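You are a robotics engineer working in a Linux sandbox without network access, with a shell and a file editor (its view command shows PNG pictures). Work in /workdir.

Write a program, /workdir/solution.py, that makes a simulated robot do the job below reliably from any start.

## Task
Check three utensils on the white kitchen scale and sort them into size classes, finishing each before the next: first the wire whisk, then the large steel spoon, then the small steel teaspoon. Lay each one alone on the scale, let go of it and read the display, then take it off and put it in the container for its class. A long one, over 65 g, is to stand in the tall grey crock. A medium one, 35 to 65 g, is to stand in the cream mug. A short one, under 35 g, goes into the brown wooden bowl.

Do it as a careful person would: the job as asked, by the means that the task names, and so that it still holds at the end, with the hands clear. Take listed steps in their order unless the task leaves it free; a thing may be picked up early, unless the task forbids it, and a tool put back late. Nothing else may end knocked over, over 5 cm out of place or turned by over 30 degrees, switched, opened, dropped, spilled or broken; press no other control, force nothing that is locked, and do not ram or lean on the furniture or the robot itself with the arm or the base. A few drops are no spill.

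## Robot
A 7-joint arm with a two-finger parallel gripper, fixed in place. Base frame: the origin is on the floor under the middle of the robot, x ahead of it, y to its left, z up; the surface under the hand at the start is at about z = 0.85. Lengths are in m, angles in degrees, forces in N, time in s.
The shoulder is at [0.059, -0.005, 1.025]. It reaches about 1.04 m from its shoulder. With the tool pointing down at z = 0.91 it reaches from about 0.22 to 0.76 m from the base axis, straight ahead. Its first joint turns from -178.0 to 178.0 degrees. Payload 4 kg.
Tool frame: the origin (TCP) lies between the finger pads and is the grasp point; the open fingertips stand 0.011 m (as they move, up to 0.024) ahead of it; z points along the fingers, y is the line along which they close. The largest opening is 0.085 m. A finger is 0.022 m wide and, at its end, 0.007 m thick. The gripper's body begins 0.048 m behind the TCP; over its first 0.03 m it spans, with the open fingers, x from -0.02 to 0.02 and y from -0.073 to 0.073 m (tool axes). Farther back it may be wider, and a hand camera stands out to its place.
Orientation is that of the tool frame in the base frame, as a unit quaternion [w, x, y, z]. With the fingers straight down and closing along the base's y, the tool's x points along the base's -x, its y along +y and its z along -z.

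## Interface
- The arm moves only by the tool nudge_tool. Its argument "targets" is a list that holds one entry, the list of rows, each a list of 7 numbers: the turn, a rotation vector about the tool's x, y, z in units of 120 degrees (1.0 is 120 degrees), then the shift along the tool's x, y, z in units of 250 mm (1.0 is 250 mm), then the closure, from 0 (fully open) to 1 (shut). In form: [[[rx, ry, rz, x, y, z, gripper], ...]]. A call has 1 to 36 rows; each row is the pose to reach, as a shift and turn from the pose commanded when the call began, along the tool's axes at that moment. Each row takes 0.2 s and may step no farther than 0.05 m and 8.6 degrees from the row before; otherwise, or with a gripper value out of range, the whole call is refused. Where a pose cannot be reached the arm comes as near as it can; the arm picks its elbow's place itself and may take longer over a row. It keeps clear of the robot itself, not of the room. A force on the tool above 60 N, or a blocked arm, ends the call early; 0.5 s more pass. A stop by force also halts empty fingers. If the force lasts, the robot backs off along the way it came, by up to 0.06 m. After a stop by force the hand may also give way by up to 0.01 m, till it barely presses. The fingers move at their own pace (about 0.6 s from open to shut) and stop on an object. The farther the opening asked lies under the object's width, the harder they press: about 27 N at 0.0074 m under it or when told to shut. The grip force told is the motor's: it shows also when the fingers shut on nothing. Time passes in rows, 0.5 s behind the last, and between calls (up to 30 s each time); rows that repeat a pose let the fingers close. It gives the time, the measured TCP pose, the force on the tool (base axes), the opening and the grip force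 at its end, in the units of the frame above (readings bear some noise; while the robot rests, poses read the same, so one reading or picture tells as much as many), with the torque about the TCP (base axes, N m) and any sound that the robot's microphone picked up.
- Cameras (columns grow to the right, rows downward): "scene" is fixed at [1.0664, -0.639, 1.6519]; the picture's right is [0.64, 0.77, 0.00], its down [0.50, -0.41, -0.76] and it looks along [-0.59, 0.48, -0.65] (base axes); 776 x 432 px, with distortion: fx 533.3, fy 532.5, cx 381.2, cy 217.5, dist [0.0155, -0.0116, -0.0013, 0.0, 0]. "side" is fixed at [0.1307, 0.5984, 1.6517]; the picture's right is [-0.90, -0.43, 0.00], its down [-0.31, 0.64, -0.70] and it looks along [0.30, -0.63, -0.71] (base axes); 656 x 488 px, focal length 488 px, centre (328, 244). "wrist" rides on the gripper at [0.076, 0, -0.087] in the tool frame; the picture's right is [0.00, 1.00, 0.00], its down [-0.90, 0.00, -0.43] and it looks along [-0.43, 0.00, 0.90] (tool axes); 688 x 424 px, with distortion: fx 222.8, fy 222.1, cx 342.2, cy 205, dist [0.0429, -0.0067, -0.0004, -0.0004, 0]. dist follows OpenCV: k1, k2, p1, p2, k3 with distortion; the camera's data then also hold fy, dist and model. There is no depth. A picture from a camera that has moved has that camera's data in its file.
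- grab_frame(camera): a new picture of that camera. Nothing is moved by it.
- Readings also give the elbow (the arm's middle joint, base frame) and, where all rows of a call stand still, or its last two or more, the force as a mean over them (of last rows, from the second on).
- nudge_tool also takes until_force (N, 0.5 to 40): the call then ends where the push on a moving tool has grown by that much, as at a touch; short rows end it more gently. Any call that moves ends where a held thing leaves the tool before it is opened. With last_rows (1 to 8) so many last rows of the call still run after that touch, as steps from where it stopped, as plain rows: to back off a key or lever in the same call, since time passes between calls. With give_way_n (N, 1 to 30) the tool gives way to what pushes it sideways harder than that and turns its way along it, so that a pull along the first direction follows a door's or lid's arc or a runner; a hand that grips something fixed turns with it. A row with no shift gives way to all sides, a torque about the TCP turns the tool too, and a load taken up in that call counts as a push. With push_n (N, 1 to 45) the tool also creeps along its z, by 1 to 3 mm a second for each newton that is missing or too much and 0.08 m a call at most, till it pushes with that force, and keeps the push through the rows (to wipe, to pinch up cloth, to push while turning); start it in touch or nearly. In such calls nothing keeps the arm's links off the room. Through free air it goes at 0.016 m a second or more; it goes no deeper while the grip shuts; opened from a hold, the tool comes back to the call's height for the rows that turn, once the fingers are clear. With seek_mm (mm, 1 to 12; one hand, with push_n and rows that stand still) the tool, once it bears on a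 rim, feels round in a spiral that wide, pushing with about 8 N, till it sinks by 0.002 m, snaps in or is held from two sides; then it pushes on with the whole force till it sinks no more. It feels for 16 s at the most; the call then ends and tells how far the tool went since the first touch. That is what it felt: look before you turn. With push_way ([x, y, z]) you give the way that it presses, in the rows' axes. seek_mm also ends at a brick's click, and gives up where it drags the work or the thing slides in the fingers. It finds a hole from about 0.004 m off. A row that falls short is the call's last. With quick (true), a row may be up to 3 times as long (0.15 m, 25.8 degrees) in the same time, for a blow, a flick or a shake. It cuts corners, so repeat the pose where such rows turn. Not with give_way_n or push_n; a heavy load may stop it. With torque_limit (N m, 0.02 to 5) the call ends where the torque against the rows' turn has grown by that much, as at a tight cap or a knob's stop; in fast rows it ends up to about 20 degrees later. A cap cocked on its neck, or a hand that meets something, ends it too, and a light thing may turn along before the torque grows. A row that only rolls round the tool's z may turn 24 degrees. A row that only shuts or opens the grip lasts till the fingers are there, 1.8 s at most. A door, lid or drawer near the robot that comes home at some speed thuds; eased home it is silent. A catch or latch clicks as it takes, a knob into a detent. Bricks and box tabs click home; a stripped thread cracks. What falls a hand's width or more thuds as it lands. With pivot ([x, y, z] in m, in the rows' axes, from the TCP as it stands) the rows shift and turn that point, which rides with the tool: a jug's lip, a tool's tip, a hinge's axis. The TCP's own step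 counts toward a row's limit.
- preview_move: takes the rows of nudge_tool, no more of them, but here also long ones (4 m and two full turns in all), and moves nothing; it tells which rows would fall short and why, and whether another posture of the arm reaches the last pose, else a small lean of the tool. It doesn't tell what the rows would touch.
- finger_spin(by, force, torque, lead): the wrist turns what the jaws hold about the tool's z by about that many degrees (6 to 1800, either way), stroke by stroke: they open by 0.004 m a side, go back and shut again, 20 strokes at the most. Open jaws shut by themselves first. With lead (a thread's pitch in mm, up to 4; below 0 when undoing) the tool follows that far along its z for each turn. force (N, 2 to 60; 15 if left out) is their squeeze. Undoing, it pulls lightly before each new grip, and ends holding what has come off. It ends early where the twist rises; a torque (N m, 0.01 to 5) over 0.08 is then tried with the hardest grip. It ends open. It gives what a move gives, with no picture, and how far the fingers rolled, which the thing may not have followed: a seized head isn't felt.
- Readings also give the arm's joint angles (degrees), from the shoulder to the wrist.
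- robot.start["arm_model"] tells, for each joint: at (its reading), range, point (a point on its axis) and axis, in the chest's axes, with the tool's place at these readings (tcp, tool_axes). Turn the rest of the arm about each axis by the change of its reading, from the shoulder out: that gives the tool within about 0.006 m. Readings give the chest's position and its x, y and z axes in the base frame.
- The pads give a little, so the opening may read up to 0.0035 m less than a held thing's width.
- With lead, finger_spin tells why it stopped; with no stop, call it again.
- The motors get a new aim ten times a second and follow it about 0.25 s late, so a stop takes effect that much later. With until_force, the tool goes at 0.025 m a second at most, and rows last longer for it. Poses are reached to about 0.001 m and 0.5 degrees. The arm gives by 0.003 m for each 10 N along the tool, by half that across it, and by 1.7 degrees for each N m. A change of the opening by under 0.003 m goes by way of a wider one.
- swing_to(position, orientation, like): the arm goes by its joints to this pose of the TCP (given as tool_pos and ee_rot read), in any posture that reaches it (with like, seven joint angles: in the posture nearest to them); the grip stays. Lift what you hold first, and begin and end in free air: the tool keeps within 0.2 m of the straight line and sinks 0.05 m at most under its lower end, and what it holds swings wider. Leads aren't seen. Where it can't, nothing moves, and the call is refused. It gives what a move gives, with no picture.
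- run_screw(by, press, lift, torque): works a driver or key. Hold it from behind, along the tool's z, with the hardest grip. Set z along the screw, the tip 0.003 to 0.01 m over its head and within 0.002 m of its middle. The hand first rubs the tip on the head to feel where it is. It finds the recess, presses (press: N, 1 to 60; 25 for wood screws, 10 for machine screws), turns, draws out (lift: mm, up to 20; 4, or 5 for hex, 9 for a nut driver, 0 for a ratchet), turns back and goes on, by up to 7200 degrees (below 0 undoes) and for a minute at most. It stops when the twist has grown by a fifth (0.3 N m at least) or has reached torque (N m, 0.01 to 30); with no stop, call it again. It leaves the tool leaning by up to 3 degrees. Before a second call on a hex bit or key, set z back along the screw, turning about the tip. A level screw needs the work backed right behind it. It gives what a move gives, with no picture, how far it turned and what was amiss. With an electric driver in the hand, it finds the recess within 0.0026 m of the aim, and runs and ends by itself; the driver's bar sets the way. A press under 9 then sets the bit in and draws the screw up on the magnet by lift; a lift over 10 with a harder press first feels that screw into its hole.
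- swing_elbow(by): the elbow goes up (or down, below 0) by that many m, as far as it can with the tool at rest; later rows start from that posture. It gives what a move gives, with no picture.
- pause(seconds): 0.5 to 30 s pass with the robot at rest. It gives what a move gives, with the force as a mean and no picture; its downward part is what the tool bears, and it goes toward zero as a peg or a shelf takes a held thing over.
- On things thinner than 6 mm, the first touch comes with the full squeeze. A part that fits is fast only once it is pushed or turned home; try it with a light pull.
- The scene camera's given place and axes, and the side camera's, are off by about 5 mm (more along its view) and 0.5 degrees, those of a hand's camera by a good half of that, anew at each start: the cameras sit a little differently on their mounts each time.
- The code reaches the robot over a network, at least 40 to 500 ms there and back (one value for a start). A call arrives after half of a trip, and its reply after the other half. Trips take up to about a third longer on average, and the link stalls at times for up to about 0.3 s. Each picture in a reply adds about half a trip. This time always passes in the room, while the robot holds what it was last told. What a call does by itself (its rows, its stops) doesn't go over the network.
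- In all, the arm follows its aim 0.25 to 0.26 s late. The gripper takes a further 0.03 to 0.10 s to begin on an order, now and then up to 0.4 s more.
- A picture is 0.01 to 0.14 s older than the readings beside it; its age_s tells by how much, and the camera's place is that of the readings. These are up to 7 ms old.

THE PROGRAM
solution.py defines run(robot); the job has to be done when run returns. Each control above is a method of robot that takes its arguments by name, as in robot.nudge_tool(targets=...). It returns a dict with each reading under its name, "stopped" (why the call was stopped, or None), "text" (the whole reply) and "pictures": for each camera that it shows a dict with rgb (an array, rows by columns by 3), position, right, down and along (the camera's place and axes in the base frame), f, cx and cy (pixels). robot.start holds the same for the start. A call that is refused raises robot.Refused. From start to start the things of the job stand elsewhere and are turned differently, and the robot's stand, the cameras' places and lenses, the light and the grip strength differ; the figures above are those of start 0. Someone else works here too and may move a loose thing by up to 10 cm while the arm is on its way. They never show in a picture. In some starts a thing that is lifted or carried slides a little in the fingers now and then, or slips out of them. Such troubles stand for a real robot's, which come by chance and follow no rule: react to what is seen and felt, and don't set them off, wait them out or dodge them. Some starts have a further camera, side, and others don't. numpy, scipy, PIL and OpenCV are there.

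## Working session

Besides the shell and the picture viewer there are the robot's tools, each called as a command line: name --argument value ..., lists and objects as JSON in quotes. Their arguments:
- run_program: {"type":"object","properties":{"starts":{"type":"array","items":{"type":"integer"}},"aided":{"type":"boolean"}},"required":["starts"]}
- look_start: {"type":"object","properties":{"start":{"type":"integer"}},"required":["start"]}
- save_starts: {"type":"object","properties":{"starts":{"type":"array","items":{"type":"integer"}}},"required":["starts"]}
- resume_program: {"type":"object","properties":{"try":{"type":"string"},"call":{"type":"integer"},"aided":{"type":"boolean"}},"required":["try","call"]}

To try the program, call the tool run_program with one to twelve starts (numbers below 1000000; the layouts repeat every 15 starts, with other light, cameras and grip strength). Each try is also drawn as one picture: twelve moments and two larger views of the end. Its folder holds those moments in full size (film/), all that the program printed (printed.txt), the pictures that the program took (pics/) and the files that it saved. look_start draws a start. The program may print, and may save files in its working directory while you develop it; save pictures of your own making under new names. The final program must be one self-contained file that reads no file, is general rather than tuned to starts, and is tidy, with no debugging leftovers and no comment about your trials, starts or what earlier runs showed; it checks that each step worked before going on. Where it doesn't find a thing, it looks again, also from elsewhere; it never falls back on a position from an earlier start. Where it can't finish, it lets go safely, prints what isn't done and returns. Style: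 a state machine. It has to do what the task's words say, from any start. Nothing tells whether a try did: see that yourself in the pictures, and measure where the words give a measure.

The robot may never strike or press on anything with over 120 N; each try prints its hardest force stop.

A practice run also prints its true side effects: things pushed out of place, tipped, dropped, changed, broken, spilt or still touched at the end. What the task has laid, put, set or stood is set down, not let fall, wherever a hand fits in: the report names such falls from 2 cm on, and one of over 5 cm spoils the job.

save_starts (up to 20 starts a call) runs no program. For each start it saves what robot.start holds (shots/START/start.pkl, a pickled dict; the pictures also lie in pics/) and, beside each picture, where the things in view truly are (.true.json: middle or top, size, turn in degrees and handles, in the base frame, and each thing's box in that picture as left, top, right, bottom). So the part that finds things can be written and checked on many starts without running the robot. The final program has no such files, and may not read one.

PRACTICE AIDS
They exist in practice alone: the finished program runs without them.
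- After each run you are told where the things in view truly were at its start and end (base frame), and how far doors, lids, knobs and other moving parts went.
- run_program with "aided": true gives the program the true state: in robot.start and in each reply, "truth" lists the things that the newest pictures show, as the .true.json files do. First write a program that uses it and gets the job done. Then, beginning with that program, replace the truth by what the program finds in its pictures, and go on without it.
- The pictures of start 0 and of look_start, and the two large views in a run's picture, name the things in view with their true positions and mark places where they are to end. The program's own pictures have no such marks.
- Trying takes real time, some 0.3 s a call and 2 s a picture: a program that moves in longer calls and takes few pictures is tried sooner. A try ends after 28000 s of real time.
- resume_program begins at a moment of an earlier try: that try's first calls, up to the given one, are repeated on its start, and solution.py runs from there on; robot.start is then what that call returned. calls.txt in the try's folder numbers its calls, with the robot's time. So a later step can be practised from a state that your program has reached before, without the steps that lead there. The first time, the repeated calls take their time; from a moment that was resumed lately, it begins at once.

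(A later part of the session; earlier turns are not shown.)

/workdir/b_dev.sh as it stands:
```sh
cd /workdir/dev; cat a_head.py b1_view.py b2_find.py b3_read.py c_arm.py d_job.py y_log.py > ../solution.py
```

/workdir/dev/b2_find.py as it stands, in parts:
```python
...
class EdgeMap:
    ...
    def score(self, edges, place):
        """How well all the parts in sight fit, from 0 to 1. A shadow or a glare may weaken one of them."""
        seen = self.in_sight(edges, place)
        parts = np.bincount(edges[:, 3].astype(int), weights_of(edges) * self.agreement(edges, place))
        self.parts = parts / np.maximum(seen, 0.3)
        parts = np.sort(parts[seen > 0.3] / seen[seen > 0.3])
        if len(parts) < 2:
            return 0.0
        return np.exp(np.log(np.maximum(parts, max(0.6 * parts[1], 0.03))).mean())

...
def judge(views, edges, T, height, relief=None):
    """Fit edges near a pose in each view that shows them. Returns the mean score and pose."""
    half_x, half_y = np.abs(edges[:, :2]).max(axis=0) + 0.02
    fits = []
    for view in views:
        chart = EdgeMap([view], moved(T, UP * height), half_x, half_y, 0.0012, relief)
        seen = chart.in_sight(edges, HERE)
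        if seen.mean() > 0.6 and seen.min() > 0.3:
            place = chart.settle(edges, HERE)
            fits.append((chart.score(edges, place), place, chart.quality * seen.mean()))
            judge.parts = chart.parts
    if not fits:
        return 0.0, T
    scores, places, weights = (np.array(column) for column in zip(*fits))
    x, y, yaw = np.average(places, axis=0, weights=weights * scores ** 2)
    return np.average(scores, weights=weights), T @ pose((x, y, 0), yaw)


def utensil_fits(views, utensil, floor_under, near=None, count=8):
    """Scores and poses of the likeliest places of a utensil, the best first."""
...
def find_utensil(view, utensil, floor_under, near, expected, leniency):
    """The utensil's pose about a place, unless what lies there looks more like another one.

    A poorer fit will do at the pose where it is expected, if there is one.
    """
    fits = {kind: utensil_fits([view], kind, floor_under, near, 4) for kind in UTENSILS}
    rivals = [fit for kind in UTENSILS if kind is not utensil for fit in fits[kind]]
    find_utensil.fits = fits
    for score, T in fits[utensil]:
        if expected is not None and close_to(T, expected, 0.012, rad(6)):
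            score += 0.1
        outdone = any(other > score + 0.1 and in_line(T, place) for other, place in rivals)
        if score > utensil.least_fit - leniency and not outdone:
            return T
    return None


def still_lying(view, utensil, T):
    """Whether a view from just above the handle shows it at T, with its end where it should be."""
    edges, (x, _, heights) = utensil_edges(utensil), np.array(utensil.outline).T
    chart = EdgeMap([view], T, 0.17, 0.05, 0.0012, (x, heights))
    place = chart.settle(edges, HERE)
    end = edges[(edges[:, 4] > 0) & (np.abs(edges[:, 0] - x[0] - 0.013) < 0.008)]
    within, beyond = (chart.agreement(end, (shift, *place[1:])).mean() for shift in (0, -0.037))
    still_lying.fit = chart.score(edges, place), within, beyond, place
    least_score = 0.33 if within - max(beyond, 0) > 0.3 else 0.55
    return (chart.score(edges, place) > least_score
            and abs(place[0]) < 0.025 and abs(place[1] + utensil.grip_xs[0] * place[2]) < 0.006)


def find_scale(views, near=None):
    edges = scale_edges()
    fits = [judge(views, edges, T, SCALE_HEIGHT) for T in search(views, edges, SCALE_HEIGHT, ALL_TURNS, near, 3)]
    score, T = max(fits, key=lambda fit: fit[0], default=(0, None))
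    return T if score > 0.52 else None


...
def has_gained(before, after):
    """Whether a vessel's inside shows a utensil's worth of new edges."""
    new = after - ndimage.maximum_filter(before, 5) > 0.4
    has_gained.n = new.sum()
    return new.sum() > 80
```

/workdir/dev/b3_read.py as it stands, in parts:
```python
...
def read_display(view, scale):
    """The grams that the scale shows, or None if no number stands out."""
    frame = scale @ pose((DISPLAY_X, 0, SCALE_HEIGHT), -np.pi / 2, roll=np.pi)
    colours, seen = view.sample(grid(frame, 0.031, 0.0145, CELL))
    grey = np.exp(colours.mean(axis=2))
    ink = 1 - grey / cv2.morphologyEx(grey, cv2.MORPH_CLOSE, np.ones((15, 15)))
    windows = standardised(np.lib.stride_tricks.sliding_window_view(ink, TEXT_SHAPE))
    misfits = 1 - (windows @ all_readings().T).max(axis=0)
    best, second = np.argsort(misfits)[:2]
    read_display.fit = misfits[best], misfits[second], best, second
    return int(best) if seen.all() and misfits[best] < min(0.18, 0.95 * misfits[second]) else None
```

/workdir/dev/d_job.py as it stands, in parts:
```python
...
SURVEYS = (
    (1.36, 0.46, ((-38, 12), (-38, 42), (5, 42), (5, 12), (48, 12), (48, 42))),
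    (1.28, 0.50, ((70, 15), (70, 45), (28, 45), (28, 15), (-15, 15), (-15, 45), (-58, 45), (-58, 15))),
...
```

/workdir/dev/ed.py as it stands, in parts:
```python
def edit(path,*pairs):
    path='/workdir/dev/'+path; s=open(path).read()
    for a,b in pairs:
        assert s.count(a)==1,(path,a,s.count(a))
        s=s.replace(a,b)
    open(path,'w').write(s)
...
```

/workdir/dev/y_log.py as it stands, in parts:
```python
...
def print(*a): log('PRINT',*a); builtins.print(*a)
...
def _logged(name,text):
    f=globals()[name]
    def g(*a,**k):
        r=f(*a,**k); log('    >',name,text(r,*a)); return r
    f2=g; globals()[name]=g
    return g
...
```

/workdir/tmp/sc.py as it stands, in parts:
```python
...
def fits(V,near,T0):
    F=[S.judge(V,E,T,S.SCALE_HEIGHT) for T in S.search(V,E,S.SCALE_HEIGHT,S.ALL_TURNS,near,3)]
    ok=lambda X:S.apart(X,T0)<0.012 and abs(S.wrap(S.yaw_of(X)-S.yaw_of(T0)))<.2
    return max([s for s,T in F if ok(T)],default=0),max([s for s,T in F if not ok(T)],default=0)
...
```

```bash
cd /workdir && cat dev/y_log.py && cat tmp/su.py && python3 - <<'E'
import sys
sys.path.insert(0,'dev')
from ed import *
print(open('dev/ed.py').read())
E
ls; ls runs 2>/dev/null | tail -5
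```

```text
import pickle,time,traceback,sys,builtins
LOG=open('log.txt','w')
def log(*a): builtins.print(*a,file=LOG,flush=True)
def print(*a): log('PRINT',*a); builtins.print(*a)
META=[]; LAST={}; JOB=[]
def _caller():
    f=sys._getframe(2); n=[]
    while f and f.f_code.co_name!='run':
        n.append(f.f_code.co_name); f=f.f_back
    return '/'.join(x for x in n[::-1] if x not in('picture','look','wrapped','_picture','go','move','travel','<genexpr>'))
_pic=Arm.picture
def _picture(self,camera='wrist'):
    robot=self.robot; got={}
    class R:
        def grab_frame(s,camera): got['r']=robot.grab_frame(camera=camera); return got['r']
    self.robot=R()
    try: v=_pic(self,camera)
    finally: self.robot=robot
    r=got['r']; p=dict(r['pictures'][camera]); tr={t['name']:t for t in r.get('truth',[])}; v.truth=tr; job=JOB[0]
    k=len(META); v.index=k; cv2.imwrite(f'v{k:03d}.png',p.pop('rgb')[:,:,::-1]); tag=_caller()
    META.append(dict(p,tag=tag,cam=camera,truth=tr,opening=self.opening,tool=self.pose,utensil=job.utensil.name,held=job.held,t=self.reading['t'],lying=job.lying,scale=job.place.scale,vessels={a.name:b for a,b in job.place.vessels.items()},vessel=job.vessel and job.vessel.name)); pickle.dump(META,open('meta.pkl','wb'))
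    log('  pic',k,tag,camera)
    for n,t in tr.items():
        if 'centre' not in t: continue
        c=np.array(t['centre'])
        if n in LAST and np.linalg.norm(c-LAST[n])>0.004: log('   MOVED',n,LAST[n],c,t['yaw'],t['tilt'])
        LAST[n]=c
    return v
Arm.picture=_picture
_follow=Arm.follow
def _f(self,w,step=0.035,until_force=None):
    ok=_follow(self,w,step,until_force); r=self.reading
    log('  mv',_caller(),r['t'],np.round(r['tool_pos'],4),r['ft_force'],r['grip_width'],r['finger_force'],np.round(r['joint angles']).astype(int),'' if ok else 'dz %.4f '%(self.pose-w[-1])[2,3]+(r['stopped'] or 'SHORT '+r['text'][-200:])[:150 if not until_force else 40])
    return ok
Arm.follow=_f
_swing=Arm.swing
def _s(self,T,j):
    t0=self.reading['t']; j0=self.joints
    try: ok=_swing(self,T,j)
    except self.robot.Refused as e: log('  mv REFUSED',_caller(),T[:3,3].round(3),np.degrees(j).round(),e); raise
    r=self.reading
    log('  mv SW',_caller(),'%.1fs'%(r['t']-t0),'%.0f deg'%np.degrees(abs(j-j0).max()),np.round(r['tool_pos'],3),r['grip_width'],np.round(r['joint angles']).astype(int),'off %.0f'%np.degrees(abs(self.joints-j).max()),'%.1f'%(1000*np.linalg.norm((self.pose-T)[:3,3])),'' if ok else (r['stopped'] or 'SHORT '+r['text'][-200:]))
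    return ok
Arm.swing=_s
_grasp=Workplace.grasp
def _g(self,u,lying,to_stand):
    g,c=_grasp(self,u,lying,to_stand)
    if sys._getframe(1).f_code.co_name=='pick':
        D=np.linalg.inv(lying)@g.pose@pose((0,0,FINGERTIP)); log('    > grasp x %.3f dir %s cost %.2f stands %s'%(D[0,3],D[:3,2].round(2),c,g.stands))
    return g,c
Workplace.grasp=_g
def _wrap(name):
    f=getattr(Job,name)
    def wrapped(self):
        log('==',name,self.todo[0].name,'cpu %.1f'%time.process_time()); return f(self)
    setattr(Job,name,wrapped)
for _n in 'survey find_vessels choose check_scale locate pick lay weigh inspect stow confirm recover give_up'.split(): _wrap(_n)
def run(robot):
    try:
        JOB.append(Job(robot)); JOB[0].run(); log('END',JOB[0].arm.reading['t'])
    except Exception:
        log(traceback.format_exc()); print('CRASH')

_N={'crock':'utensil crock','mug':'mug','bowl':'wooden bowl'}
def _err(views,n,T):
    t=None
    for v in views: t=v.truth.get(n,t)
    if T is None: return 'None'+(' (in view)' if t else '')
    s='%s %.0f'%(T[:3,3].round(3),np.degrees(yaw_of(T)))
    if t is None: return s
    c=np.array(t['centre']); y=rad(t['yaw'])
    if n=='mug': c=c-0.019*heading(y)
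    if n=='kitchen scale': y+=np.pi/2
    if n in _N.values() and n!='mug': y=0
    e=np.linalg.inv(pose(c,y))@T
    return s+' ERR %.1f %.1f %.1f tilt %s'%(e[0,3]*1e3,e[1,3]*1e3,np.degrees(yaw_of(e)),t.get('tilt'))
def _logged(name,text):
    f=globals()[name]
    def g(*a,**k):
        r=f(*a,**k); log('    >',name,text(r,*a)); return r
    f2=g; globals()[name]=g
    return g
_logged('find_scale',lambda r,V,*a:_err(V,'kitchen scale',r))
_logged('find_vessel',lambda r,V,v,*a:v.name+' '+_err([V],_N[v.name],r))
_logged('likely_vessels',lambda r,V,v,*a:v.name+' '+' | '.join(_err(V,_N[v.name],T) for T in r))
_logged('likely_utensils',lambda r,V,u,*a:' | '.join(_err(V,u.name,T) for T in r))
_logged('find_utensil',lambda r,v,u,*a:_err([v],u.name,r)+' '+str({k.name[:3]:[round(float(s),2) for s,_ in f[:2]] for k,f in find_utensil.fits.items()}))
_logged('still_lying',lambda r,v,u,T:str(r)+' %.2f %.2f %.2f %s '%(*still_lying.fit[:3],(still_lying.fit[3]*1000).round())+_err([v],u.name,T))
_logged('read_display',lambda r,*a:str(r)+' %.3f %.3f %d %d'%read_display.fit)
_logged('has_gained',lambda r,*a:str(r)+' %d'%has_gained.n)
import sys,re; sys.path.insert(0,'dev')
from data import runs
import numpy as np
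np.set_printoptions(precision=1,suppress=True,linewidth=200)
ALL={}
for d in runs(sys.argv[1]):
    L=open(d+'/log.txt').read().split('\n'); out=[]; u='whisk'; pic=None
    for i,l in enumerate(L):
        if l.startswith('=='): u=l.split()[2]; st=l.split()[1]
        if l.startswith('  pic'): pic=l.split()[1]; cam=l.split()[-1]
        if l.startswith('PRINT') and not re.search(r' g, for|: in the',l):
            p=[x for x in L[:i] if x.startswith('  mv') or x.startswith('    >')][-1]
            out.append(f'[{pic}] {l[6:]} <- {p.strip()[:int(sys.argv[2]) if len(sys.argv)>2 else 130]}')
        m=re.search(r'ERR (\S+) (\S+) (\S+) tilt (\d+)',l); e=np.array(m.groups(),float) if m else None
        if l.startswith('    > find_utensil'):
            s=eval(l[l.index('{'):])[u[:3]]; s=s[0] if s else 0
            if 'None' in l: out.append(f'[{pic}] {st} {u} None {s}')
            else:
                ALL.setdefault(u,[]).append(s)
                if e is not None and (abs(e[0])>8 or abs(e[1])>4.5 or abs(e[2])>4): out.append(f'[{pic}] {st} {u} err {e} {s}')
        elif l.startswith('    > find_vessel') or l.startswith('    > find_scale'):
            if 'None' in l: out.append(f'[{pic}] {cam} {l.strip()}')
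            elif e is not None and np.hypot(*e[:2])>(20 if cam=='scene' else 7): out.append(f'[{pic}] {cam} {l.split()[1:3]} err {e}')
        elif l.startswith('    > likely'):
            if e is None or np.hypot(*e[:2])>15: out.append(f'[{pic}] likely {u} first is off {e}')
        elif l.startswith('    > read_d'):
            w=l.split(); ALL.setdefault('ocr',[]).append(-float(w[3])/float(w[4]))
            if w[2] not in('0','75','46','24'): out.append(f'[{pic}] {l.strip()}')
        elif l.startswith('    > has_g'):
            ALL.setdefault('gain '+u,[]).append(int(l.split()[-1]))
        elif l.startswith('  mv') and ('SHORT' in l or 'REFUSED' in l or ('stopped' in l and 'feel' not in l)): out.append(f'[{pic}] '+l.strip()[:230])
        elif l.startswith('  mv') and '/feel' in l:
            m=re.search(r'dz (\S+)',l); k=l.split()[1].split('/')[0]
            if not m: out.append(f'[{pic}] {u} {k} not felt')
            else: ALL.setdefault('dz '+k+' '+u,[]).append(1000*float(m.group(1)))
        elif 'Traceback' in l: out.append('\n'.join(L[i:][-8:]))
    print(d.split('/')[-1],[l for l in L if l.startswith('END')],*out,sep='\n    ' if out else ' ')
print(' | '.join(f'{k} {min(v):.2f} {np.median(v):.2f} {max(v):.2f}' for k,v in sorted(ALL.items())))
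def edit(path,*pairs):
    path='/workdir/dev/'+path; s=open(path).read()
    for a,b in pairs:
        assert s.count(a)==1,(path,a,s.count(a))
        s=s.replace(a,b)
    open(path,'w').write(s)
def between(path,a,b,new):
    path='/workdir/dev/'+path; s=open(path).read(); i=s.index(a); j=s.index(b,i)
    open(path,'w').write(s[:i]+new+s[j:])

b_aided.sh
b_dev.sh
b_res.sh
dev
dev_bak_013
pics
runs
shots
solution.py
start0
tmp
017_start51
017_start52
017_start53
017_start54
017_start55
```

```bash
cd /workdir && cp -r dev dev_bak_017 && python3 - <<'E'
import sys
sys.path.insert(0,'dev')
from ed import *
edit('b2_find.py',
 ("        self.parts = parts / np.maximum(seen, 0.3)\n",""),
 ("            judge.parts = chart.parts\n",""),
 ("    find_utensil.fits = fits\n",""),
 ("    still_lying.fit = chart.score(edges, place), within, beyond, place\n",""),
 ("    has_gained.n = new.sum()\n",""),
 ("    return T if score > 0.52 else None","    return T if score > (0.55 if near is None else 0.65) else None"))
edit('b3_read.py',("    read_display.fit = misfits[best], misfits[second], best, second\n",""))
edit('d_job.py',("((-38, 12), (-38, 42), (5, 42), (5, 12), (48, 12), (48, 42))","((-52, 12), (-52, 42), (-17, 42), (-17, 12), (18, 12), (18, 42), (53, 42), (53, 12))"))
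edit('y_log.py',
 ("for k,f in find_utensil.fits.items()}))","for k,f in FITS.items()}))"),
 ("str(r)+' %.2f %.2f %.2f %s '%(*still_lying.fit[:3],(still_lying.fit[3]*1000).round())+_err","str(r)+' '+_err"),
 ("str(r)+' %.3f %.3f %d %d'%read_display.fit)","str(r)+' 1 1')"),
 ("_logged('has_gained',lambda r,*a:str(r)+' %d'%has_gained.n)","_logged('has_gained',lambda r,b,a:str(r)+' %d'%(a-ndimage.maximum_filter(b,5)>0.4).sum())\nFITS={}\n_uf=utensil_fits\ndef utensil_fits(views,u,*a):\n    FITS[u]=_uf(views,u,*a); return FITS[u]"))
E
sh b_dev.sh; python3 -c "import ast;ast.parse(open('solution.py').read())"; python3 -m pyflakes solution.py 2>&1 | head; awk 'length>120{print FILENAME": "FNR": "length}' dev/a_head.py dev/b1_view.py dev/b2_find.py dev/b3_read.py dev/c_arm.py dev/d_job.py
```

```text
python3.13: No module named pyflakes
dev/b1_view.py: 7: 121
dev/b2_find.py: 61: 130
dev/b2_find.py: 65: 122
dev/b2_find.py: 257: 124
dev/b2_find.py: 259: 122
dev/d_job.py: 57: 121
dev/d_job.py: 77: 130
dev/d_job.py: 82: 129
dev/d_job.py: 84: 132
dev/d_job.py: 144: 134
dev/d_job.py: 225: 122
dev/d_job.py: 281: 127
```

run_program --starts '[56,57,58,59,60,61,62,63,64,65,66,67]' --aided true

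```text
start 56: the program ran to its end; ended at 437 s after 205 calls; force stops 0; side effects: none; picture: runs/018_start56/film.png
truly, at the start (base frame, m): whisk middle [0.321, -0.397, 0.873], turned -130.0 degrees; kitchen scale pan top [0.468, -0.104, 0.868], turned -90.0 degrees; utensil crock middle [0.803, 0.19, 0.93], turned 150.0 degrees; tablespoon middle [0.384, 0.294, 0.859], turned 166.0 degrees; mug middle [0.7, -0.182, 0.897], turned -90.0 degrees; teaspoon middle [0.295, 0.061, 0.857], turned -123.0 degrees; wooden bowl middle [0.552, 0.118, 0.882], turned 4.0 degrees; kitchen scale middle [0.45, -0.104, 0.859], turned -90.0 degrees; kitchen scale tare button middle [0.364, -0.159, 0.869], slid to -0.0 (shut 0.0, open 0.002)
truly, at the end (base frame, m): whisk middle [0.816, 0.193, 0.97], turned -165.0 degrees; kitchen scale pan top [0.468, -0.104, 0.868], turned -90.0 degrees; utensil crock middle [0.803, 0.19, 0.93], turned 150.0 degrees; tablespoon middle [0.73, -0.171, 0.934], turned 166.0 degrees; mug middle [0.7, -0.182, 0.897], turned -90.0 degrees; teaspoon middle [0.586, 0.125, 0.895], turned -167.0 degrees; wooden bowl middle [0.552, 0.118, 0.882], turned 4.0 degrees; kitchen scale middle [0.45, -0.104, 0.859], turned -90.0 degrees; kitchen scale tare button middle [0.364, -0.159, 0.869], slid to -0.0 (shut 0.0, open 0.002)
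truly, parts that move: kitchen scale tare button slides from 0 (shut) to 2 (open) mm: -0 at the start, -0 to -0 on the way, -0 at the end; left hot plate heat dial turns from 210 (shut) to 0 (open) degrees: 210 at the start, 210 to 210 on the way, 210 at the end; dial turns from 0 (shut) to 355 (open) degrees: 0 at the start, 0 to 0 on the way, 0 at the end
whisk: 75 g, for the crock
whisk: in the crock
tablespoon: 46 g, for the mug
tablespoon: the handle is not in the fingers
tablespoon: in the mug
teaspoon: 24 g, for the bowl
teaspoon: in the bowl

start 57: the program ran to its end; ended at 400 s after 187 calls; force stops 0; side effects: none; picture: runs/018_start57/film.png
truly, at the start (base frame, m): whisk middle [0.711, -0.091, 0.873], turned -33.0 degrees; kitchen scale pan top [0.495, 0.167, 0.868], turned -45.0 degrees; utensil crock middle [0.631, 0.443, 0.93], turned 57.0 degrees; tablespoon middle [0.312, 0.107, 0.859], turned 129.0 degrees; mug middle [0.755, 0.265, 0.897], turned -130.0 degrees; teaspoon middle [0.161, 0.474, 0.857], turned 145.0 degrees; wooden bowl middle [0.379, 0.639, 0.882], turned 146.0 degrees; kitchen scale middle [0.482, 0.154, 0.859], turned -45.0 degrees; kitchen scale tare button middle [0.46, 0.055, 0.869], slid to -0.0 (shut 0.0, open 0.002)
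truly, at the end (base frame, m): whisk middle [0.645, 0.448, 0.97], turned -148.0 degrees; kitchen scale pan top [0.495, 0.167, 0.868], turned -45.0 degrees; utensil crock middle [0.631, 0.443, 0.93], turned 57.0 degrees; tablespoon middle [0.795, 0.288, 0.934], turned -160.0 degrees; mug middle [0.755, 0.265, 0.897], turned -130.0 degrees; teaspoon middle [0.396, 0.671, 0.896], turned -119.0 degrees; wooden bowl middle [0.379, 0.641, 0.882], turned 145.0 degrees; cereal tin lid middle [0.633, 0.775, 0.989], turned -39.0 degrees; strawberry middle [0.144, 0.851, 0.912], turned 151.0 degrees; strawberry middle [0.137, 0.839, 0.891], turned -162.0 degrees; cereal tin middle [0.633, 0.775, 0.92], turned -39.0 degrees; strawberry middle [0.099, 0.838, 0.889], turned -109.0 degrees; strawberry middle [0.139, 0.879, 0.891], turned 57.0 degrees; cereal bowl middle [0.113, 0.863, 0.893], turned -45.0 degrees; strawberry middle [0.118, 0.862, 0.882], turned -176.0 degrees; strawberry middle [0.093, 0.871, 0.909], turned -21.0 degrees
truly, parts that move: kitchen scale tare button slides from 0 (shut) to 2 (open) mm: -0 at the start, -0 to -0 on the way, -0 at the end; left hot plate heat dial turns from 210 (shut) to 0 (open) degrees: 210 at the start, 210 to 210 on the way, 210 at the end; dial turns from 0 (shut) to 355 (open) degrees: 0 at the start, 0 to 0 on the way, 0 at the end; right hot plate heat dial turns from 210 (shut) to 0 (open) degrees: 210 at the start, 210 to 210 on the way, 210 at the end
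whisk: 75 g, for the crock
whisk: in the crock
tablespoon: 46 g, for the mug
tablespoon: in the mug
teaspoon: 24 g, for the bowl
teaspoon: in the bowl

start 58: the program ran to its end; ended at 450 s after 197 calls; force stops 0; side effects: none; picture: runs/018_start58/film.png
truly, at the start (base frame, m): whisk middle [0.651, -0.138, 0.873], turned -162.0 degrees; kitchen scale pan top [0.505, 0.157, 0.868], turned -45.0 degrees; utensil crock middle [0.594, 0.395, 0.93], turned -99.0 degrees; tablespoon middle [0.287, 0.294, 0.859], turned -30.0 degrees; mug middle [0.716, 0.242, 0.897], turned 126.0 degrees; teaspoon middle [0.204, 0.49, 0.857], turned -27.0 degrees; wooden bowl middle [0.451, 0.661, 0.882], turned -14.0 degrees; kitchen scale middle [0.492, 0.144, 0.859], turned -45.0 degrees; kitchen scale tare button middle [0.47, 0.045, 0.869], slid to -0.0 (shut 0.0, open 0.002)
truly, at the end (base frame, m): whisk middle [0.609, 0.398, 0.97], turned -148.0 degrees; kitchen scale pan top [0.505, 0.157, 0.868], turned -45.0 degrees; utensil crock middle [0.594, 0.395, 0.93], turned -99.0 degrees; tablespoon middle [0.756, 0.236, 0.934], turned -162.0 degrees; mug middle [0.716, 0.242, 0.897], turned 126.0 degrees; teaspoon middle [0.47, 0.692, 0.896], turned -124.0 degrees; wooden bowl middle [0.451, 0.662, 0.882], turned -16.0 degrees; cereal tin lid middle [0.562, 0.845, 0.989], turned -39.0 degrees; cereal tin middle [0.562, 0.845, 0.92], turned -39.0 degrees; enamel milk pot middle [0.785, 0.61, 0.9], turned -70.0 degrees
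truly, parts that move: kitchen scale tare button slides from 0 (shut) to 2 (open) mm: -0 at the start, -0 to -0 on the way, -0 at the end; left hot plate heat dial turns from 210 (shut) to 0 (open) degrees: 210 at the start, 210 to 210 on the way, 210 at the end; dial turns from 0 (shut) to 355 (open) degrees: 0 at the start, 0 to 0 on the way, 0 at the end; right hot plate heat dial turns from 210 (shut) to 0 (open) degrees: 210 at the start, 210 to 210 on the way, 210 at the end
whisk: 75 g, for the crock
whisk: in the crock
tablespoon: 46 g, for the mug
tablespoon: in the mug
teaspoon: it is not seen between the fingers
teaspoon: 24 g, for the bowl
teaspoon: in the bowl

start 59: the program ran to its end; ended at 368 s after 184 calls; force stops 0; side effects: none; picture: runs/018_start59/film.png
truly, at the start (base frame, m): whisk middle [0.567, -0.096, 0.873], turned -5.0 degrees; kitchen scale pan top [0.484, 0.178, 0.868], turned -45.0 degrees; utensil crock middle [0.644, 0.461, 0.93], turned 36.0 degrees; tablespoon middle [0.306, 0.107, 0.859], turned 129.0 degrees; mug middle [0.703, 0.287, 0.897], turned -45.0 degrees; teaspoon middle [0.356, 0.339, 0.857], turned 28.0 degrees; wooden bowl middle [0.417, 0.525, 0.882], turned -131.0 degrees; kitchen scale middle [0.472, 0.165, 0.859], turned -45.0 degrees; kitchen scale tare button middle [0.45, 0.065, 0.869], slid to -0.0 (shut 0.0, open 0.002)
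truly, at the end (base frame, m): whisk middle [0.657, 0.467, 0.969], turned -146.0 degrees; kitchen scale pan top [0.484, 0.178, 0.868], turned -45.0 degrees; utensil crock middle [0.644, 0.461, 0.93], turned 36.0 degrees; tablespoon middle [0.718, 0.312, 0.934], turned -157.0 degrees; mug middle [0.703, 0.287, 0.897], turned -45.0 degrees; teaspoon middle [0.435, 0.553, 0.895], turned -124.0 degrees; wooden bowl middle [0.417, 0.525, 0.882], turned -131.0 degrees; kitchen scale middle [0.472, 0.165, 0.859], turned -45.0 degrees; kitchen scale tare button middle [0.45, 0.065, 0.869], slid to -0.0 (shut 0.0, open 0.002); cereal tin lid middle [0.633, 0.775, 0.989], turned -39.0 degrees
truly, parts that move: kitchen scale tare button slides from 0 (shut) to 2 (open) mm: -0 at the start, -0 to -0 on the way, -0 at the end; dial turns from 0 (shut) to 355 (open) degrees: 0 at the start, 0 to 0 on the way, 0 at the end; left hot plate heat dial turns from 210 (shut) to 0 (open) degrees: 210 at the start, 210 to 210 on the way, 210 at the end
whisk: 75 g, for the crock
whisk: in the crock
tablespoon: 46 g, for the mug
tablespoon: in the mug
teaspoon: 24 g, for the bowl
teaspoon: in the bowl

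start 60: the program ran to its end; ended at 527 s after 230 calls; force stops 0; side effects: none; picture: runs/018_start60/film.png
truly, at the start (base frame, m): whisk middle [0.34, -0.492, 0.873], turned -10.0 degrees; kitchen scale pan top [0.468, -0.148, 0.868], turned -90.0 degrees; utensil crock middle [0.802, 0.189, 0.93], turned 22.0 degrees; tablespoon middle [0.311, 0.059, 0.859], turned -68.0 degrees; mug middle [0.784, -0.17, 0.897], turned 100.0 degrees; teaspoon middle [0.349, 0.244, 0.857], turned -123.0 degrees; wooden bowl middle [0.549, 0.177, 0.882], turned -157.0 degrees
truly, at the end (base frame, m): whisk middle [0.816, 0.2, 0.969], turned -155.0 degrees; kitchen scale pan top [0.468, -0.148, 0.868], turned -90.0 degrees; utensil crock middle [0.802, 0.189, 0.93], turned 22.0 degrees; tablespoon middle [0.816, -0.197, 0.934], turned 164.0 degrees; mug middle [0.784, -0.17, 0.897], turned 100.0 degrees; teaspoon middle [0.583, 0.187, 0.896], turned -162.0 degrees; wooden bowl middle [0.55, 0.177, 0.882], turned -158.0 degrees; kitchen scale middle [0.45, -0.148, 0.859], turned -90.0 degrees; kitchen scale tare button middle [0.364, -0.203, 0.869], slid to -0.0 (shut 0.0, open 0.002)
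truly, parts that move: kitchen scale tare button slides from 0 (shut) to 2 (open) mm: -0 at the start, -0 to -0 on the way, -0 at the end; left hot plate heat dial turns from 210 (shut) to 0 (open) degrees: 210 at the start, 210 to 210 on the way, 210 at the end; dial turns from 0 (shut) to 355 (open) degrees: 0 at the start, 0 to 0 on the way, 0 at the end; right hot plate heat dial turns from 210 (shut) to 0 (open) degrees: 210 at the start, 210 to 210 on the way, 210 at the end
whisk: it is not seen between the fingers
whisk: it is not seen between the fingers
whisk: 75 g, for the crock
whisk: in the crock
tablespoon: 46 g, for the mug
tablespoon: in the mug
teaspoon: 24 g, for the bowl
teaspoon: the handle is not in the fingers
teaspoon: it is not seen in the bowl
teaspoon: in the bowl

start 61: the program ran to its end; ended at 454 s after 194 calls; force stops 0; side effects: none; picture: runs/018_start61/film.png
truly, at the start (base frame, m): whisk middle [0.583, -0.024, 0.873], turned 90.0 degrees; kitchen scale pan top [0.445, 0.217, 0.868], turned -45.0 degrees; utensil crock middle [0.441, 0.654, 0.93], turned 52.0 degrees; tablespoon middle [0.235, 0.306, 0.859], turned 32.0 degrees; mug middle [0.692, 0.335, 0.897], turned 123.0 degrees; teaspoon middle [0.133, 0.424, 0.857], turned 26.0 degrees; wooden bowl middle [0.242, 0.564, 0.882], turned 47.0 degrees; kitchen scale tare button middle [0.41, 0.105, 0.869], slid to -0.0 (shut 0.0, open 0.002); kitchen scale middle [0.432, 0.205, 0.859], turned -45.0 degrees
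truly, at the end (base frame, m): whisk middle [0.454, 0.663, 0.97], turned -124.0 degrees; kitchen scale pan top [0.445, 0.217, 0.868], turned -45.0 degrees; utensil crock middle [0.441, 0.654, 0.93], turned 52.0 degrees; tablespoon middle [0.728, 0.335, 0.934], turned -153.0 degrees; mug middle [0.692, 0.335, 0.897], turned 123.0 degrees; teaspoon middle [0.245, 0.602, 0.896], turned -93.0 degrees; wooden bowl middle [0.242, 0.564, 0.882], turned 47.0 degrees; kitchen scale middle [0.432, 0.205, 0.859], turned -45.0 degrees
truly, parts that move: kitchen scale tare button slides from 0 (shut) to 2 (open) mm: -0 at the start, -0 to -0 on the way, -0 at the end; left hot plate heat dial turns from 210 (shut) to 0 (open) degrees: 210 at the start, 210 to 210 on the way, 210 at the end; dial turns from 0 (shut) to 355 (open) degrees: 0 at the start, 0 to 0 on the way, 0 at the end
whisk: 75 g, for the crock
whisk: it is not seen between the fingers
whisk: in the crock
tablespoon: 46 g, for the mug
tablespoon: in the mug
teaspoon: 24 g, for the bowl
teaspoon: in the bowl

start 62: the program ran to its end; ended at 419 s after 199 calls; force stops 0; side effects: none; picture: runs/018_start62/film.png
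truly, at the start (base frame, m): whisk middle [0.706, 0.014, 0.873], turned 131.0 degrees; kitchen scale pan top [0.481, 0.181, 0.868], turned -45.0 degrees; utensil crock middle [0.478, 0.639, 0.93], turned 179.0 degrees; tablespoon middle [0.247, 0.119, 0.859], turned 140.0 degrees; mug middle [0.701, 0.29, 0.897], turned -45.0 degrees; teaspoon middle [0.305, 0.251, 0.857], turned -37.0 degrees; wooden bowl middle [0.229, 0.513, 0.882], turned -94.0 degrees; kitchen scale middle [0.469, 0.168, 0.859], turned -45.0 degrees
truly, at the end (base frame, m): whisk middle [0.494, 0.657, 0.976], turned -125.0 degrees; kitchen scale pan top [0.481, 0.181, 0.868], turned -45.0 degrees; utensil crock middle [0.478, 0.639, 0.93], turned 179.0 degrees; tablespoon middle [0.716, 0.315, 0.934], turned -156.0 degrees; mug middle [0.701, 0.29, 0.897], turned -45.0 degrees; teaspoon middle [0.249, 0.541, 0.894], turned -97.0 degrees; wooden bowl middle [0.229, 0.515, 0.882], turned -96.0 degrees; kitchen scale middle [0.469, 0.168, 0.859], turned -45.0 degrees
truly, parts that move: kitchen scale tare button slides from 0 (shut) to 2 (open) mm: -0 at the start, -0 to -0 on the way, -0 at the end; left hot plate heat dial turns from 210 (shut) to 0 (open) degrees: 210 at the start, 210 to 210 on the way, 210 at the end; right hot plate heat dial turns from 210 (shut) to 0 (open) degrees: 210 at the start, 210 to 210 on the way, 210 at the end; dial turns from 0 (shut) to 355 (open) degrees: 0 at the start, 0 to 0 on the way, 0 at the end
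whisk: 75 g, for the crock
whisk: in the crock
tablespoon: 46 g, for the mug
tablespoon: in the mug
teaspoon: it is not seen between the fingers
teaspoon: 24 g, for the bowl
teaspoon: in the bowl

start 63: the program ran to its end; ended at 480 s after 199 calls; force stops 0; side effects: none; picture: runs/018_start63/film.png
truly, at the start (base frame, m): whisk middle [0.356, -0.166, 0.873], turned 84.0 degrees; kitchen scale pan top [0.34, 0.15, 0.868], turned -90.0 degrees; utensil crock middle [0.665, 0.23, 0.93], turned -180.0 degrees; tablespoon middle [0.252, 0.33, 0.859], turned 0.0 degrees; mug middle [0.545, 0.083, 0.897], turned -46.0 degrees; teaspoon middle [0.32, 0.624, 0.857], turned 135.0 degrees; wooden bowl middle [0.614, 0.511, 0.882], turned -172.0 degrees
truly, at the end (base frame, m): whisk middle [0.678, 0.235, 0.97], turned -154.0 degrees; kitchen scale pan top [0.34, 0.15, 0.868], turned -90.0 degrees; utensil crock middle [0.665, 0.23, 0.93], turned -180.0 degrees; tablespoon middle [0.551, 0.071, 0.934], turned 133.0 degrees; mug middle [0.545, 0.083, 0.897], turned -46.0 degrees; teaspoon middle [0.642, 0.533, 0.895], turned -141.0 degrees; wooden bowl middle [0.614, 0.513, 0.882], turned -175.0 degrees; enamel milk pot middle [0.859, 0.272, 0.9], turned -115.0 degrees; kitchen scale middle [0.322, 0.15, 0.859], turned -90.0 degrees; cereal tin lid middle [0.945, 0.55, 0.989], turned -84.0 degrees; cereal tin middle [0.945, 0.55, 0.92], turned -84.0 degrees
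truly, parts that move: kitchen scale tare button slides from 0 (shut) to 2 (open) mm: -0 at the start, -0 to -0 on the way, -0 at the end; left hot plate heat dial turns from 210 (shut) to 0 (open) degrees: 210 at the start, 210 to 210 on the way, 210 at the end; dial turns from 0 (shut) to 355 (open) degrees: 0 at the start, 0 to 0 on the way, 0 at the end
whisk: 75 g, for the crock
whisk: in the crock
tablespoon: 46 g, for the mug
tablespoon: in the mug
teaspoon: 24 g, for the bowl
teaspoon: in the bowl

start 64: the program ran to its end; ended at 375 s after 190 calls; force stops 0; side effects: none; picture: runs/018_start64/film.png
truly, at the start (base frame, m): whisk middle [0.74, -0.188, 0.873], turned 15.0 degrees; kitchen scale pan top [0.6, 0.062, 0.868], turned -45.0 degrees; utensil crock middle [0.679, 0.243, 0.93], turned 116.0 degrees; tablespoon middle [0.341, 0.088, 0.859], turned -123.0 degrees; mug middle [0.819, 0.171, 0.897], turned -45.0 degrees; teaspoon middle [0.192, 0.17, 0.857], turned 128.0 degrees; wooden bowl middle [0.565, 0.575, 0.882], turned -16.0 degrees; kitchen scale tare button middle [0.566, -0.051, 0.869], slid to -0.0 (shut 0.0, open 0.002)
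truly, at the end (base frame, m): whisk middle [0.688, 0.255, 0.969], turned -117.0 degrees; kitchen scale pan top [0.6, 0.062, 0.868], turned -45.0 degrees; utensil crock middle [0.679, 0.243, 0.93], turned 116.0 degrees; tablespoon middle [0.821, 0.211, 0.934], turned -123.0 degrees; mug middle [0.819, 0.171, 0.897], turned -45.0 degrees; teaspoon middle [0.588, 0.599, 0.895], turned -135.0 degrees; wooden bowl middle [0.565, 0.576, 0.882], turned -19.0 degrees; cereal tin lid middle [0.774, 0.633, 0.989], turned -39.0 degrees; strawberry middle [0.286, 0.71, 0.912], turned 151.0 degrees; strawberry middle [0.278, 0.697, 0.891], turned -162.0 degrees; cereal tin middle [0.774, 0.633, 0.92], turned -39.0 degrees; strawberry middle [0.281, 0.737, 0.891], turned 57.0 degrees; strawberry middle [0.24, 0.696, 0.889], turned -109.0 degrees; cereal bowl middle [0.254, 0.721, 0.893], turned -45.0 degrees; strawberry middle [0.259, 0.721, 0.882], turned -176.0 degrees; strawberry middle [0.235, 0.729, 0.909], turned -21.0 degrees
truly, parts that move: kitchen scale tare button slides from 0 (shut) to 2 (open) mm: -0 at the start, -0 to -0 on the way, -0 at the end; dial turns from 0 (shut) to 355 (open) degrees: 0 at the start, 0 to 0 on the way, 0 at the end; left hot plate heat dial turns from 210 (shut) to 0 (open) degrees: 210 at the start, 210 to 210 on the way, 210 at the end
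whisk: 75 g, for the crock
whisk: in the crock
tablespoon: 46 g, for the mug
tablespoon: in the mug
teaspoon: 24 g, for the bowl
teaspoon: in the bowl

start 65: the program ran to its end; ended at 397 s after 189 calls; force stops 0; side effects: none; picture: runs/018_start65/film.png
truly, at the start (base frame, m): whisk middle [0.298, -0.446, 0.873], turned -116.0 degrees; kitchen scale pan top [0.468, -0.193, 0.868], turned -90.0 degrees; utensil crock middle [0.695, 0.052, 0.93], turned -160.0 degrees; tablespoon middle [0.442, -0.03, 0.859], turned 7.0 degrees; mug middle [0.7, -0.271, 0.897], turned -90.0 degrees; teaspoon middle [0.354, 0.163, 0.857], turned -49.0 degrees; wooden bowl middle [0.528, 0.233, 0.882], turned -180.0 degrees
truly, at the end (base frame, m): whisk middle [0.709, 0.048, 0.97], turned -179.0 degrees; kitchen scale pan top [0.468, -0.193, 0.868], turned -90.0 degrees; utensil crock middle [0.695, 0.052, 0.93], turned -160.0 degrees; tablespoon middle [0.728, -0.265, 0.934], turned 159.0 degrees; mug middle [0.7, -0.271, 0.897], turned -90.0 degrees; teaspoon middle [0.561, 0.247, 0.895], turned -158.0 degrees; wooden bowl middle [0.529, 0.234, 0.882], turned 177.0 degrees; kitchen scale middle [0.45, -0.193, 0.859], turned -90.0 degrees; strawberry middle [0.704, 0.499, 0.912], turned 106.0 degrees
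truly, parts that move: kitchen scale tare button slides from 0 (shut) to 2 (open) mm: -0 at the start, -0 to -0 on the way, -0 at the end; dial turns from 0 (shut) to 355 (open) degrees: 0 at the start, 0 to 0 on the way, 0 at the end; left hot plate heat dial turns from 210 (shut) to 0 (open) degrees: 210 at the start, 210 to 210 on the way, 210 at the end
whisk: 75 g, for the crock
whisk: in the crock
tablespoon: 46 g, for the mug
tablespoon: in the mug
teaspoon: 24 g, for the bowl
teaspoon: in the bowl

start 66: the program ran to its end; ended at 403 s after 196 calls; force stops 0; side effects: none; picture: runs/018_start66/film.png
truly, at the start (base frame, m): whisk middle [0.416, -0.115, 0.873], turned -117.0 degrees; kitchen scale pan top [0.468, 0.173, 0.868], turned -90.0 degrees; utensil crock middle [0.726, 0.263, 0.93], turned -137.0 degrees; tablespoon middle [0.397, 0.373, 0.859], turned 4.0 degrees; mug middle [0.745, 0.058, 0.897], turned -1.0 degrees; teaspoon middle [0.39, 0.669, 0.857], turned -66.0 degrees; wooden bowl middle [0.595, 0.547, 0.882], turned 14.0 degrees; kitchen scale tare button middle [0.364, 0.118, 0.869], slid to -0.0 (shut 0.0, open 0.002)
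truly, at the end (base frame, m): whisk middle [0.741, 0.264, 0.97], turned -160.0 degrees; kitchen scale pan top [0.468, 0.173, 0.868], turned -90.0 degrees; utensil crock middle [0.726, 0.263, 0.93], turned -137.0 degrees; tablespoon middle [0.757, 0.062, 0.934], turned -177.0 degrees; mug middle [0.745, 0.058, 0.897], turned -1.0 degrees; teaspoon middle [0.62, 0.568, 0.895], turned -135.0 degrees; wooden bowl middle [0.595, 0.547, 0.882], turned 13.0 degrees; kitchen scale middle [0.45, 0.173, 0.859], turned -90.0 degrees; kitchen scale tare button middle [0.364, 0.118, 0.869], slid to -0.0 (shut 0.0, open 0.002)
truly, parts that move: kitchen scale tare button slides from 0 (shut) to 2 (open) mm: -0 at the start, -0 to -0 on the way, -0 at the end; left hot plate heat dial turns from 210 (shut) to 0 (open) degrees: 210 at the start, 210 to 210 on the way, 210 at the end; right hot plate heat dial turns from 210 (shut) to 0 (open) degrees: 210 at the start, 210 to 210 on the way, 210 at the end
whisk: 75 g, for the crock
whisk: in the crock
tablespoon: 46 g, for the mug
tablespoon: in the mug
teaspoon: 24 g, for the bowl
teaspoon: it is not seen between the fingers
teaspoon: in the bowl

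start 67: the program ran to its end; ended at 449 s after 201 calls; force stops 0; side effects: none; picture: runs/018_start67/film.png
truly, at the start (base frame, m): whisk middle [0.319, -0.462, 0.873], turned -52.0 degrees; kitchen scale pan top [0.418, -0.088, 0.868], turned -90.0 degrees; utensil crock middle [0.785, 0.225, 0.93], turned -81.0 degrees; tablespoon middle [0.289, 0.156, 0.859], turned -124.0 degrees; mug middle [0.622, -0.131, 0.897], turned 116.0 degrees; teaspoon middle [0.369, 0.311, 0.857], turned -169.0 degrees; wooden bowl middle [0.548, 0.137, 0.882], turned 131.0 degrees
truly, at the end (base frame, m): whisk middle [0.798, 0.233, 0.97], turned -162.0 degrees; kitchen scale pan top [0.418, -0.088, 0.868], turned -90.0 degrees; utensil crock middle [0.785, 0.225, 0.93], turned -81.0 degrees; tablespoon middle [0.66, -0.154, 0.934], turned 165.0 degrees; mug middle [0.622, -0.131, 0.897], turned 116.0 degrees; teaspoon middle [0.593, 0.152, 0.899], turned -165.0 degrees; wooden bowl middle [0.548, 0.137, 0.882], turned 131.0 degrees; kitchen scale middle [0.4, -0.088, 0.859], turned -90.0 degrees; kitchen scale tare button middle [0.314, -0.143, 0.869], slid to -0.0 (shut 0.0, open 0.002)
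truly, parts that move: kitchen scale tare button slides from 0 (shut) to 2 (open) mm: -0 at the start, -0 to -0 on the way, -0 at the end; left hot plate heat dial turns from 210 (shut) to 0 (open) degrees: 210 at the start, 210 to 210 on the way, 210 at the end; dial turns from 0 (shut) to 355 (open) degrees: 0 at the start, 0 to 0 on the way, 0 at the end; right hot plate heat dial turns from 210 (shut) to 0 (open) degrees: 210 at the start, 210 to 210 on the way, 210 at the end
whisk: it is not seen between the fingers
whisk: 75 g, for the crock
whisk: in the crock
tablespoon: 46 g, for the mug
tablespoon: in the mug
teaspoon: 24 g, for the bowl
teaspoon: in the bowl
```

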